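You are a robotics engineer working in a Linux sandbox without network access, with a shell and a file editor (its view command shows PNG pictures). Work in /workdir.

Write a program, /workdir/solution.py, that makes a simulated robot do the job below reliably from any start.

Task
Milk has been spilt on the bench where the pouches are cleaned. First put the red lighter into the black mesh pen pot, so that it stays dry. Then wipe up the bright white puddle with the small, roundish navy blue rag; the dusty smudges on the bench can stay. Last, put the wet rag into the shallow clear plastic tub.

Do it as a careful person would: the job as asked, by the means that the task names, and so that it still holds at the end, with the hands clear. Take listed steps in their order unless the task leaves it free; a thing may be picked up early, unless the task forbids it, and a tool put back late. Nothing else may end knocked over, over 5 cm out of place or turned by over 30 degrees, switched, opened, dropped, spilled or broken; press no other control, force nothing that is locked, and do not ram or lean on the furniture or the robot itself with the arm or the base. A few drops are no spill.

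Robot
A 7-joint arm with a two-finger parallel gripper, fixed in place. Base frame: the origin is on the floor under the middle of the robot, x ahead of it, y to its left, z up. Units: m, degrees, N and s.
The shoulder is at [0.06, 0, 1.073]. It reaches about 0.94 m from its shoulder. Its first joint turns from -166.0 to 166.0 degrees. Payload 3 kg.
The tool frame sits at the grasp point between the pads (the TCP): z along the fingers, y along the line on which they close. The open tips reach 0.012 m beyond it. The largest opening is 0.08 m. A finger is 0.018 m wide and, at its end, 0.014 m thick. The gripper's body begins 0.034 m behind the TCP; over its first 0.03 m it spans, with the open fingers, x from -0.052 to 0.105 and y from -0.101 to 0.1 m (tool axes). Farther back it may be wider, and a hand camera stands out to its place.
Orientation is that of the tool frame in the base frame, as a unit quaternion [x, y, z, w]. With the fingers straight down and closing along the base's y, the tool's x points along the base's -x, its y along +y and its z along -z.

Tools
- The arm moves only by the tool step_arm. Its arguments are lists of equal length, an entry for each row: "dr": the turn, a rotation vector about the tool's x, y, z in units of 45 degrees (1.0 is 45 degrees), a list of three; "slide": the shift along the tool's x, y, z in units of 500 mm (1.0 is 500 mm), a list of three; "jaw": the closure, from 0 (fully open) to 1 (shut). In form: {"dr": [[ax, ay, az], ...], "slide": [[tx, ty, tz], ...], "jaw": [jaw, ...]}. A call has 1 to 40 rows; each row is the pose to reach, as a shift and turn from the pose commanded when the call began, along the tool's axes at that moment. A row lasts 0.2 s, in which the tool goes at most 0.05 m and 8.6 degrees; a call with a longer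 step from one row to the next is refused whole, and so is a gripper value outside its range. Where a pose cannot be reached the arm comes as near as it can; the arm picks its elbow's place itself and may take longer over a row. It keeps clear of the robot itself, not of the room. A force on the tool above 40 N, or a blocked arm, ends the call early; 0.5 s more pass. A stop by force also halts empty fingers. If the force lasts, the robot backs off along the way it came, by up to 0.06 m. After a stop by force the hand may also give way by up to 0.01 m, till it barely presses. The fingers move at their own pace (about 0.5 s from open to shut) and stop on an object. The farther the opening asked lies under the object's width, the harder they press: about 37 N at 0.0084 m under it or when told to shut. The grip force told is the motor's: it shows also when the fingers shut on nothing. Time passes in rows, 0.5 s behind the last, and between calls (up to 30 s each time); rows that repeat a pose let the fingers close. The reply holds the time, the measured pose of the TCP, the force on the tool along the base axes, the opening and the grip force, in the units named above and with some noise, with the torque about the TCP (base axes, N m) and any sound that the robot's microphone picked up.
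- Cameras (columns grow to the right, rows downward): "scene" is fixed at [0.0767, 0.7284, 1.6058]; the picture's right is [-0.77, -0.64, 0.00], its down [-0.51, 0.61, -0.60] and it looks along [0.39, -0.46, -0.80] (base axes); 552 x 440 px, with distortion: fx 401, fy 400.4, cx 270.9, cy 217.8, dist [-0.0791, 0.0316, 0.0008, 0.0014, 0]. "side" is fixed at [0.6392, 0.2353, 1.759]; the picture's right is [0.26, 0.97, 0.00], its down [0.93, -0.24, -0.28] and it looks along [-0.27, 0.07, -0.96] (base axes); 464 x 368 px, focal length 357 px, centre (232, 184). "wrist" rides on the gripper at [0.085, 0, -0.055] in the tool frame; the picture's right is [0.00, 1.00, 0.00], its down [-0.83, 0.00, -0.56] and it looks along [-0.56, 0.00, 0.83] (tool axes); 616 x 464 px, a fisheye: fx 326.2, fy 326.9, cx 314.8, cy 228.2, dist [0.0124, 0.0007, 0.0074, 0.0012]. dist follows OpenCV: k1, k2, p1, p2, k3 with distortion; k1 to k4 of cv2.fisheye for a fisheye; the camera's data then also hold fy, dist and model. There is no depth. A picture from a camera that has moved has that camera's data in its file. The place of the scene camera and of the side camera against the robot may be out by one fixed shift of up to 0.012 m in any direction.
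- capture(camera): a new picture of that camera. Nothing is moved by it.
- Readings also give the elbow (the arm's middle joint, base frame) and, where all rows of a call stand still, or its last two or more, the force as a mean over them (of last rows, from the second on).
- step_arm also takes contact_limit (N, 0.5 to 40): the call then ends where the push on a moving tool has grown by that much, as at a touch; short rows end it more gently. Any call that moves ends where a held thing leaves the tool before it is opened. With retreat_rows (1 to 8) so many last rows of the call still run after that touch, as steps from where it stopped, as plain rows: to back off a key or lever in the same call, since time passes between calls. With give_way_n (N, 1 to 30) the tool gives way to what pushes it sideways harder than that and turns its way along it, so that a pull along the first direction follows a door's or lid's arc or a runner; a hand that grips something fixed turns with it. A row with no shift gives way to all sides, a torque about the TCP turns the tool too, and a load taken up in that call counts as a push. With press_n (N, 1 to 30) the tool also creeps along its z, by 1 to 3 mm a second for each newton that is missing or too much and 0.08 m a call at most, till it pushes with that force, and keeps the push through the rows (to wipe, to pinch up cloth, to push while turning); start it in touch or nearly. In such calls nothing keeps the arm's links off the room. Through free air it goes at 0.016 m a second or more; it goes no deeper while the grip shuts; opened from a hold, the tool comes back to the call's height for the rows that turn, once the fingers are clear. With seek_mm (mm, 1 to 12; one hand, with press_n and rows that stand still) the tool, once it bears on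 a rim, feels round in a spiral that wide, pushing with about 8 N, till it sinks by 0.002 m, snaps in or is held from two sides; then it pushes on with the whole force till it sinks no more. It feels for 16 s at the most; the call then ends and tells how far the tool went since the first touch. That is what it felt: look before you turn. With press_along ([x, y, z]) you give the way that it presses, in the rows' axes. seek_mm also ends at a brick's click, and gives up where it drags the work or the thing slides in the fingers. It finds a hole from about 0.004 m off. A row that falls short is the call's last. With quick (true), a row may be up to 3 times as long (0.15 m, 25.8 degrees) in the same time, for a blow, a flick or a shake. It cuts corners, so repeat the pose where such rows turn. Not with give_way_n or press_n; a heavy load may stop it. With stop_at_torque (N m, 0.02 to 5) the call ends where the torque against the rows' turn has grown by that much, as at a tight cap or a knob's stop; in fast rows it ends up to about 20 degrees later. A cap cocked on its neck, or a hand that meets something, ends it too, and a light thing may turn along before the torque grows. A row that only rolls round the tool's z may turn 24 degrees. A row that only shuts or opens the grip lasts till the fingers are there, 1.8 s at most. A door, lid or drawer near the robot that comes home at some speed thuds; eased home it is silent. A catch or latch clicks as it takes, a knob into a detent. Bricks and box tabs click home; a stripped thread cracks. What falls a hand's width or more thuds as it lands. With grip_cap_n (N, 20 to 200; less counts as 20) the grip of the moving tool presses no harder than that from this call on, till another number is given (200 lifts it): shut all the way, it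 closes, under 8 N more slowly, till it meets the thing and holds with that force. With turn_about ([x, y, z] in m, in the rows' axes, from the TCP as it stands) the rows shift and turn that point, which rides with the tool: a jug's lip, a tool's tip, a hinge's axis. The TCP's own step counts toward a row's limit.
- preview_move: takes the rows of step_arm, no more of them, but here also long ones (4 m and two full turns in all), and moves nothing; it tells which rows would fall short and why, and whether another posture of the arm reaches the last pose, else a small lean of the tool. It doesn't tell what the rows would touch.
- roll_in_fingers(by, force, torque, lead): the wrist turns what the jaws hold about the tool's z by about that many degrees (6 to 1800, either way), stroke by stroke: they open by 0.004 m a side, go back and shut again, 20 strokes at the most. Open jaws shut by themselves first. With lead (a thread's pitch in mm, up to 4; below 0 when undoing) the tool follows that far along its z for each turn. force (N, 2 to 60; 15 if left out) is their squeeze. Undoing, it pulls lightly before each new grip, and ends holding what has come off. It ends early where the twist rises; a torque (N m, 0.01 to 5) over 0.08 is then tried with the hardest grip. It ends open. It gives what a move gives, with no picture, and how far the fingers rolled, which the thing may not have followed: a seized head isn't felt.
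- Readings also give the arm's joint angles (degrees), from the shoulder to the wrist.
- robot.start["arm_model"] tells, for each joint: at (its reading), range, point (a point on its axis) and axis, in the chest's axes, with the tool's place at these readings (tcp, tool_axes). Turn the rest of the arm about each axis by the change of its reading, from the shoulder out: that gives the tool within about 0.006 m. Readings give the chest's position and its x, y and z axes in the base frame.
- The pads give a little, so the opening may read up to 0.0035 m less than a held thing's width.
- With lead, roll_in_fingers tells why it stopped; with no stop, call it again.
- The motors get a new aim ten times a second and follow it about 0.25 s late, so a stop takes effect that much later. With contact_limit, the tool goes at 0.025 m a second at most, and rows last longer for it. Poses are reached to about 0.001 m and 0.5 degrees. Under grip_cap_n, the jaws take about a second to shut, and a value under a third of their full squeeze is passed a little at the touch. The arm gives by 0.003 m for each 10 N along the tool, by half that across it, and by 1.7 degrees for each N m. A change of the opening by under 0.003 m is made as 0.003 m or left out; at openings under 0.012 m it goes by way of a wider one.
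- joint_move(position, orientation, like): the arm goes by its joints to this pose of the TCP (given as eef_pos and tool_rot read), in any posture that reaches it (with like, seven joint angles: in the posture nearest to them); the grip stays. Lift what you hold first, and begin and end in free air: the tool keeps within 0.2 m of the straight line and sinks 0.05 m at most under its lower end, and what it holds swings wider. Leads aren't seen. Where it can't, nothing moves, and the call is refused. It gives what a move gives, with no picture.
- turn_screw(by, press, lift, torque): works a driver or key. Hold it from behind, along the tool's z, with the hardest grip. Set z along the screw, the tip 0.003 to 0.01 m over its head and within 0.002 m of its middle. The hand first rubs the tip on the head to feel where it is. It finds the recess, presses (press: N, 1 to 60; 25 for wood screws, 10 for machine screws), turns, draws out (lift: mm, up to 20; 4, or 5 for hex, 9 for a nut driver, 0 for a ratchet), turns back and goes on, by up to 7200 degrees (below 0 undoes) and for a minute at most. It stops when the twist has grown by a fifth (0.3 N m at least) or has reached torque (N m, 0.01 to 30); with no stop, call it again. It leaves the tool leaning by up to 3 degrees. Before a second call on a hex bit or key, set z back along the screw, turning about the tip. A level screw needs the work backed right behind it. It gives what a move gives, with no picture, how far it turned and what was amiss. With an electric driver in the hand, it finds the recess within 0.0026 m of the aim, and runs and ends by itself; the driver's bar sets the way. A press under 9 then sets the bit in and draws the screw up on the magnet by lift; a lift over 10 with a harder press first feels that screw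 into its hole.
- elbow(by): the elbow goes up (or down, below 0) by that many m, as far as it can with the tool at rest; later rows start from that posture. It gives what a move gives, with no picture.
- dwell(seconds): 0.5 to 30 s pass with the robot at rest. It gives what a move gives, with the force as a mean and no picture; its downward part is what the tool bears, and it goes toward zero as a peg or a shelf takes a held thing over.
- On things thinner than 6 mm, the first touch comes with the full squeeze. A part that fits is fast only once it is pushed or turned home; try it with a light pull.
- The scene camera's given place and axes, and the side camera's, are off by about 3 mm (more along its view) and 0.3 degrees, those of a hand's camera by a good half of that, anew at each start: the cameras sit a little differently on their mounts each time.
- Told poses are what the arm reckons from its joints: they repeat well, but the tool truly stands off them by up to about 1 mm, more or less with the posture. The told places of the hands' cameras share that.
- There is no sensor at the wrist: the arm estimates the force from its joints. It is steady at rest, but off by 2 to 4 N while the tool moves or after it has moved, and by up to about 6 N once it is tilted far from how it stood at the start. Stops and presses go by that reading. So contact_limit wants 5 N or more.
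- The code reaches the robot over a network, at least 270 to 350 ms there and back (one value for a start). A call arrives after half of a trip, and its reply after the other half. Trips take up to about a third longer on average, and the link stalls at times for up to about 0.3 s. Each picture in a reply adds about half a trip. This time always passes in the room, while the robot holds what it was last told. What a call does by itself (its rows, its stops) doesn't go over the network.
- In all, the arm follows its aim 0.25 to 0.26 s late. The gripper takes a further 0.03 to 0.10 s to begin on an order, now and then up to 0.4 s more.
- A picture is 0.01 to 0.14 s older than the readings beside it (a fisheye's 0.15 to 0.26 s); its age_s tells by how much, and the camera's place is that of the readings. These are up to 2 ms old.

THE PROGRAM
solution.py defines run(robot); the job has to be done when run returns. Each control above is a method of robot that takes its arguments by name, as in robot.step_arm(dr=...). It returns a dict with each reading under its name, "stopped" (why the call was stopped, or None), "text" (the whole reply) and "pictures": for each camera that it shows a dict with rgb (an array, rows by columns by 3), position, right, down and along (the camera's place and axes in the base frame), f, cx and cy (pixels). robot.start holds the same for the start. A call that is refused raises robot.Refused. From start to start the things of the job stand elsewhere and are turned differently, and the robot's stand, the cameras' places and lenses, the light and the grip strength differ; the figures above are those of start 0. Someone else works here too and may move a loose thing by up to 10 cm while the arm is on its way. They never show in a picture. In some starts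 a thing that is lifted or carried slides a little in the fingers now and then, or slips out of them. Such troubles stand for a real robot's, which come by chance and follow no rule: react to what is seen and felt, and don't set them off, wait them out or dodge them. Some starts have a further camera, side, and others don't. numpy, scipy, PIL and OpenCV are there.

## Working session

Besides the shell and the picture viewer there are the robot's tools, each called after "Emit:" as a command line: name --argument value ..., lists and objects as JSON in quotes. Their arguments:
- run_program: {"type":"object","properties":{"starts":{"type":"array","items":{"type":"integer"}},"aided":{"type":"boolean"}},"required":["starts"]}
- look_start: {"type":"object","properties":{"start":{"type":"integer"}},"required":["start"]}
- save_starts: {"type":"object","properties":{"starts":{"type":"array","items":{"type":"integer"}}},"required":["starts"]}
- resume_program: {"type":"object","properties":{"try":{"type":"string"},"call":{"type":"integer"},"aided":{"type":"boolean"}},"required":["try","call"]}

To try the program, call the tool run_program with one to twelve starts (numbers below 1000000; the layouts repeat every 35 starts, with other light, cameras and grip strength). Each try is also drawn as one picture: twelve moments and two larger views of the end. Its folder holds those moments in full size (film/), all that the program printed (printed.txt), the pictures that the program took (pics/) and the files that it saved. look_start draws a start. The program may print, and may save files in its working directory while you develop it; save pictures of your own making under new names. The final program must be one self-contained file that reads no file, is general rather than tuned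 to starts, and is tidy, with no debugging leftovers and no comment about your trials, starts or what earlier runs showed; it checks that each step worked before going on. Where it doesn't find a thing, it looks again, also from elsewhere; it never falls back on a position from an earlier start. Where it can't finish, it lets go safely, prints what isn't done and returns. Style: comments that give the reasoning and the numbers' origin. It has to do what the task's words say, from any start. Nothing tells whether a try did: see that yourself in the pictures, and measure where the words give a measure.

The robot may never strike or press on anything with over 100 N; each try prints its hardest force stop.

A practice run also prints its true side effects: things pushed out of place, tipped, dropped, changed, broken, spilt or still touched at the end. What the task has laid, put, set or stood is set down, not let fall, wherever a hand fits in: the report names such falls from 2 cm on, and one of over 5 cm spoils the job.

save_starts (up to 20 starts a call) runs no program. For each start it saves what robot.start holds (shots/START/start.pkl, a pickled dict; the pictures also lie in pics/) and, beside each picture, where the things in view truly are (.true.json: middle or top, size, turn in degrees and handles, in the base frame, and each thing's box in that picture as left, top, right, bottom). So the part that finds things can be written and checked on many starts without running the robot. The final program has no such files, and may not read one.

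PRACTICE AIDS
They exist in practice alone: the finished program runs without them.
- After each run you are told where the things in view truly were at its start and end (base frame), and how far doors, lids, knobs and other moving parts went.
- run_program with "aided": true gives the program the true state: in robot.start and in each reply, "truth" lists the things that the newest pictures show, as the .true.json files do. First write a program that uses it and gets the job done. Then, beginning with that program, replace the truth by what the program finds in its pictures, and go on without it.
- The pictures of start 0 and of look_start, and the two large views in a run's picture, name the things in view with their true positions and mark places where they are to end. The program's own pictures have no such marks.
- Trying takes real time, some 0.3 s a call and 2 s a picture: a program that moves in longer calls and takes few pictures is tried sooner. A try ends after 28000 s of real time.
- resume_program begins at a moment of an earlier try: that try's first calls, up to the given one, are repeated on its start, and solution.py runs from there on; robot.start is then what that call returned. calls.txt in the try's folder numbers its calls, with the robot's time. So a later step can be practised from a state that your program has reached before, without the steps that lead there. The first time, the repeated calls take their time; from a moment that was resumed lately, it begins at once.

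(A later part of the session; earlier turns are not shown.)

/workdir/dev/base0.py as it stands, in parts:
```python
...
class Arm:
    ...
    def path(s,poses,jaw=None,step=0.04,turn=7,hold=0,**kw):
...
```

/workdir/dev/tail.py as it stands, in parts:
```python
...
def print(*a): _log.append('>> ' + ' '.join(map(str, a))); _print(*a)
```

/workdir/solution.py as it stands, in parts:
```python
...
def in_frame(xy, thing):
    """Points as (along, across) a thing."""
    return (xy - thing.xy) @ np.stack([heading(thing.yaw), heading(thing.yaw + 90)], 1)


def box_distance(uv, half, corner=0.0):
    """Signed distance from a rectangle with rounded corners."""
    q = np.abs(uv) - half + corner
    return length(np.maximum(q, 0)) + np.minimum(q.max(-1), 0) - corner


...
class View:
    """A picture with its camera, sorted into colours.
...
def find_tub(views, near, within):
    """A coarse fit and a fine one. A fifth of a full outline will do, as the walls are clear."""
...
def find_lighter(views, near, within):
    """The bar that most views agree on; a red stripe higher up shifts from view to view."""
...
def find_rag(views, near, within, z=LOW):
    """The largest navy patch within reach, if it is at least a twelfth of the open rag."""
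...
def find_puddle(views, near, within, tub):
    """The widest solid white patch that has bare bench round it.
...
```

View /workdir/dev/verify.png

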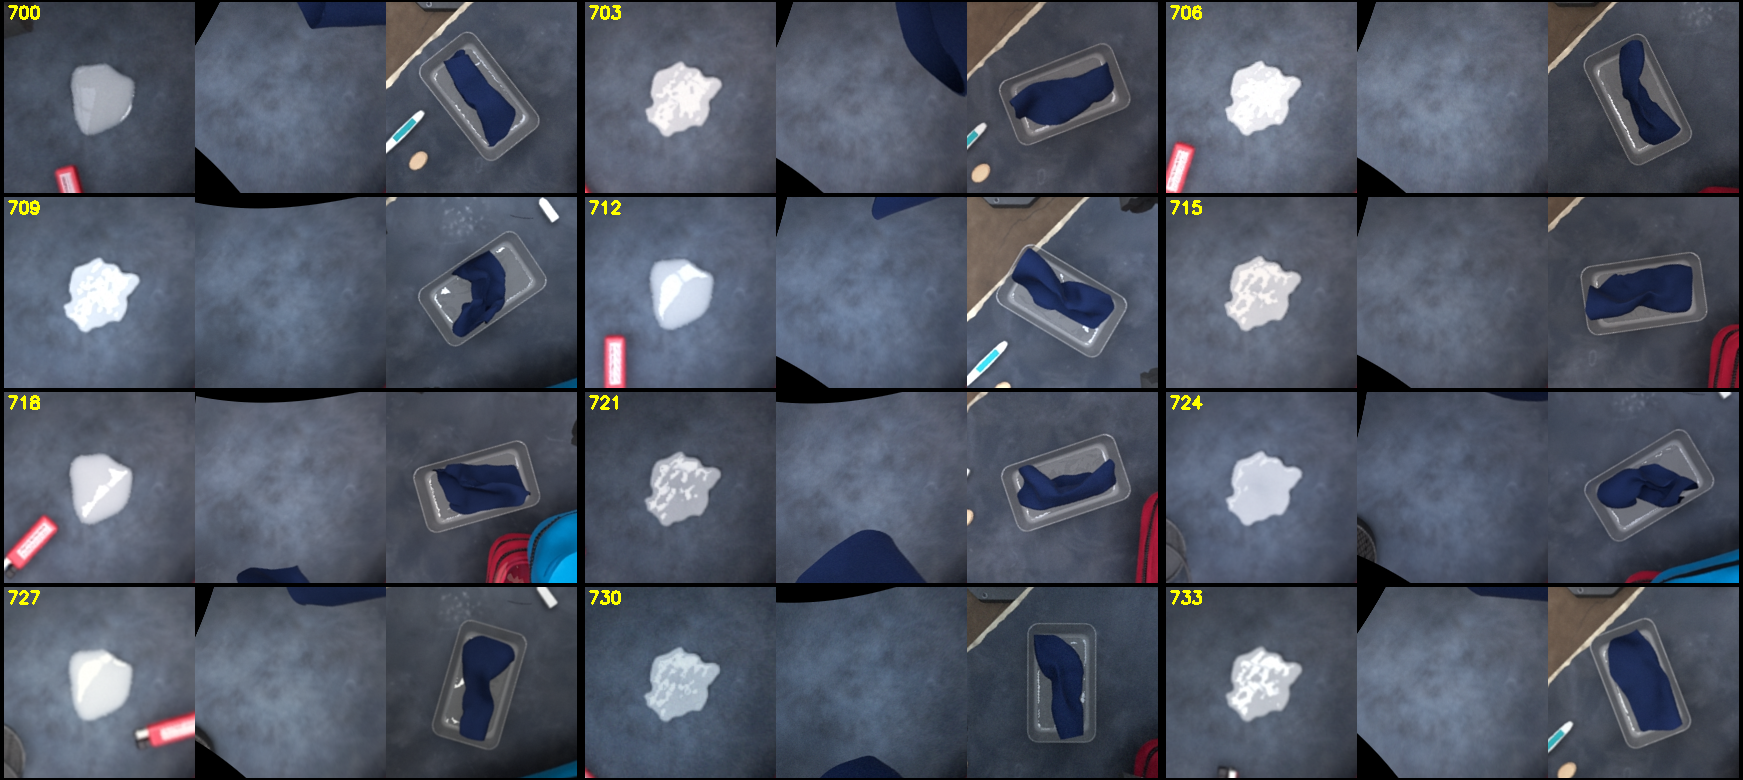

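View /workdir/dev/sheet718.png

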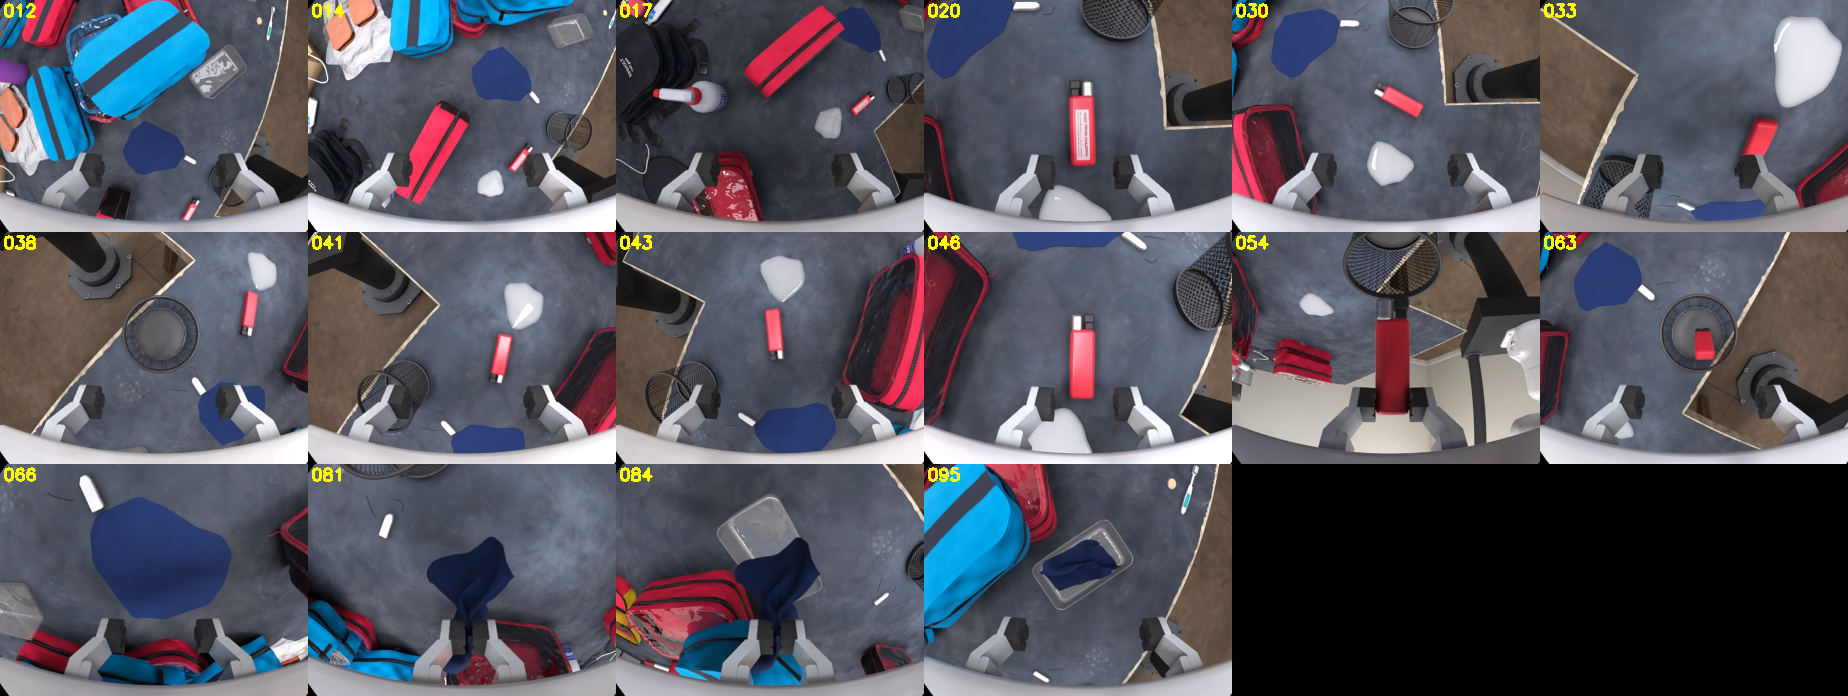

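View /workdir/dev/sheet724.png

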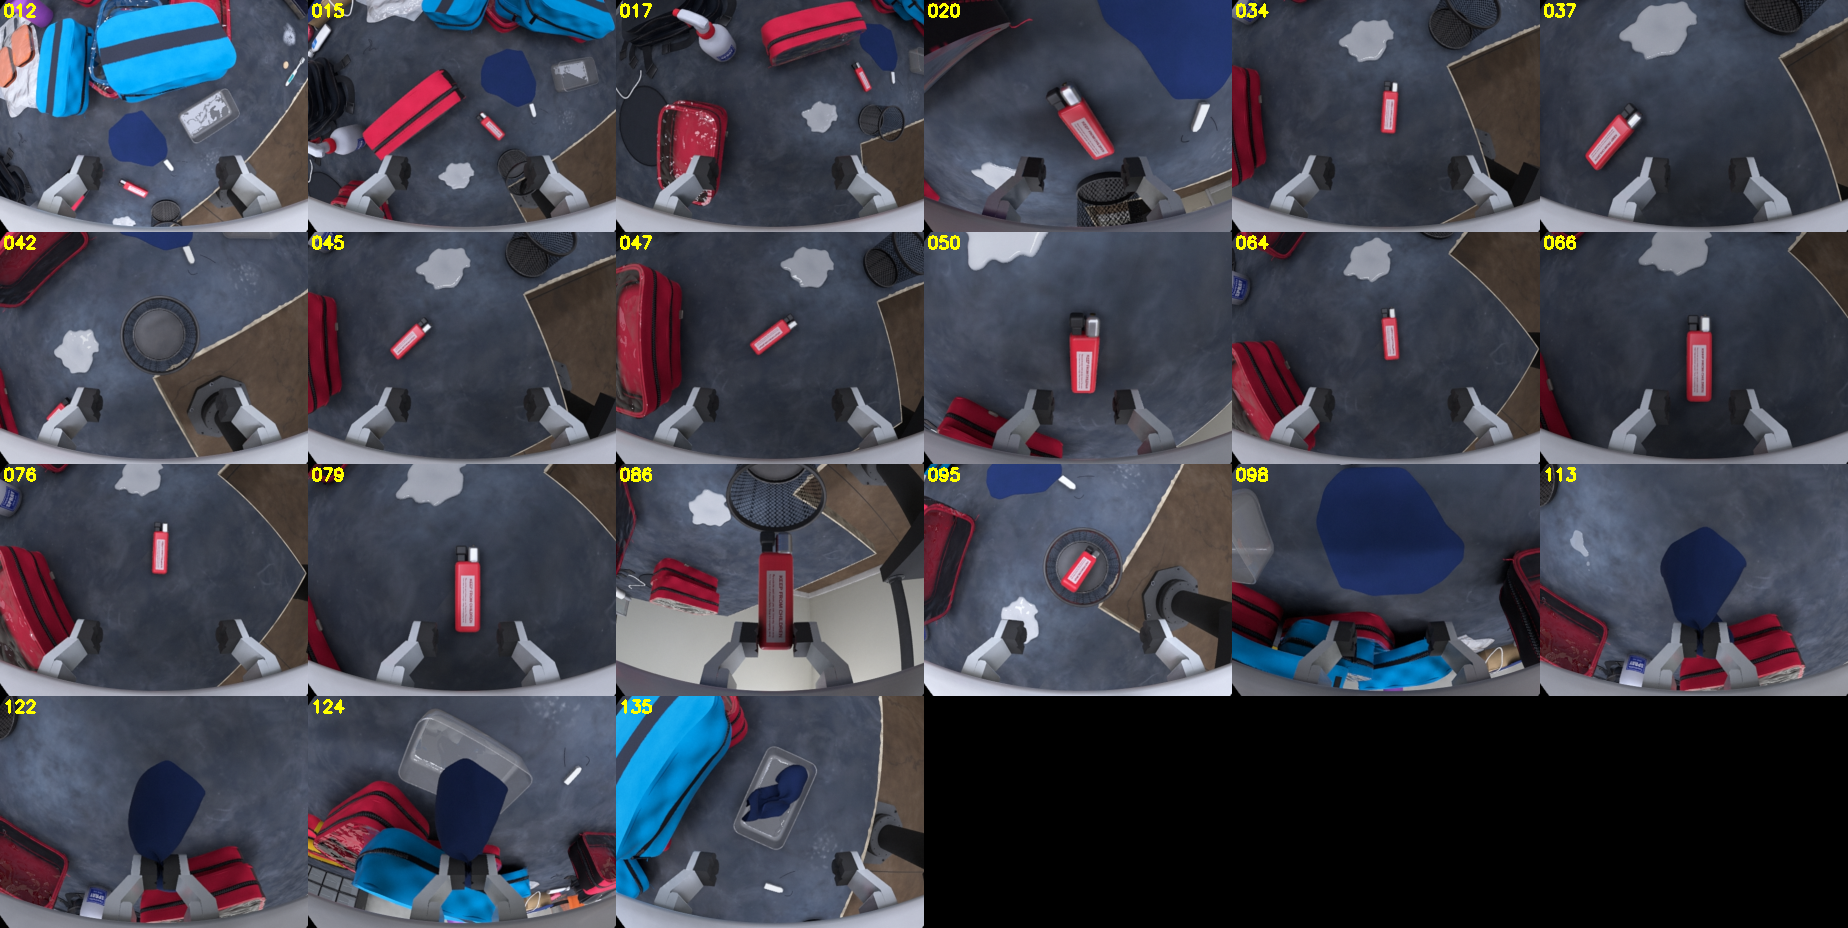

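```bash
cd /workdir && python - <<'E'
import glob,json,importlib.util,numpy as np,cv2,os
sp=importlib.util.spec_from_file_location('S','/workdir/solution.py'); S=importlib.util.module_from_spec(sp); sp.loader.exec_module(S)
def load(f):
    d=json.load(open(f[:-4]+'.json')); d['rgb']=cv2.imread(f)[...,::-1].copy(); d['position']=np.array(d['position']); return S.View(d)
F=sorted(glob.glob('runs/034_start718/pics/*wrist.png'))[1:]; V=[load(f) for f in F]
rag=S.find_rag(V[:7],np.array([.55,.58]),.2); tub=S.find_tub(V[:7],rag.xy,S.SURVEYED); pud=S.find_puddle(V[:7],rag.xy,S.SURVEYED,tub)
for f,v in zip(F[7:-3],V[7:-3]):
    l=S.find_lighter([v],v.eye[:2],.15)
    print(os.path.basename(f),l and (l.xy.round(3),round(1000*S.box_distance(S.in_frame(pud.points,l),S.LIGHTER_HALF).min())))
E
md5sum solution.py runs/034_start733/solution.py
```

```text
020_wrist.png (array([0.385, 0.513]), 29)
030_wrist.png (array([0.367, 0.501]), 61)
033_wrist.png None
038_wrist.png (array([0.408, 0.556]), 15)
041_wrist.png (array([0.407, 0.556]), 14)
043_wrist.png (array([0.408, 0.557]), 14)
046_wrist.png (array([0.395, 0.557]), 2)
054_wrist.png None
063_wrist.png None
066_wrist.png None
d44277f777a75a352442426bc83463b3  solution.py
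d44277f777a75a352442426bc83463b3  runs/034_start733/solution.py
```

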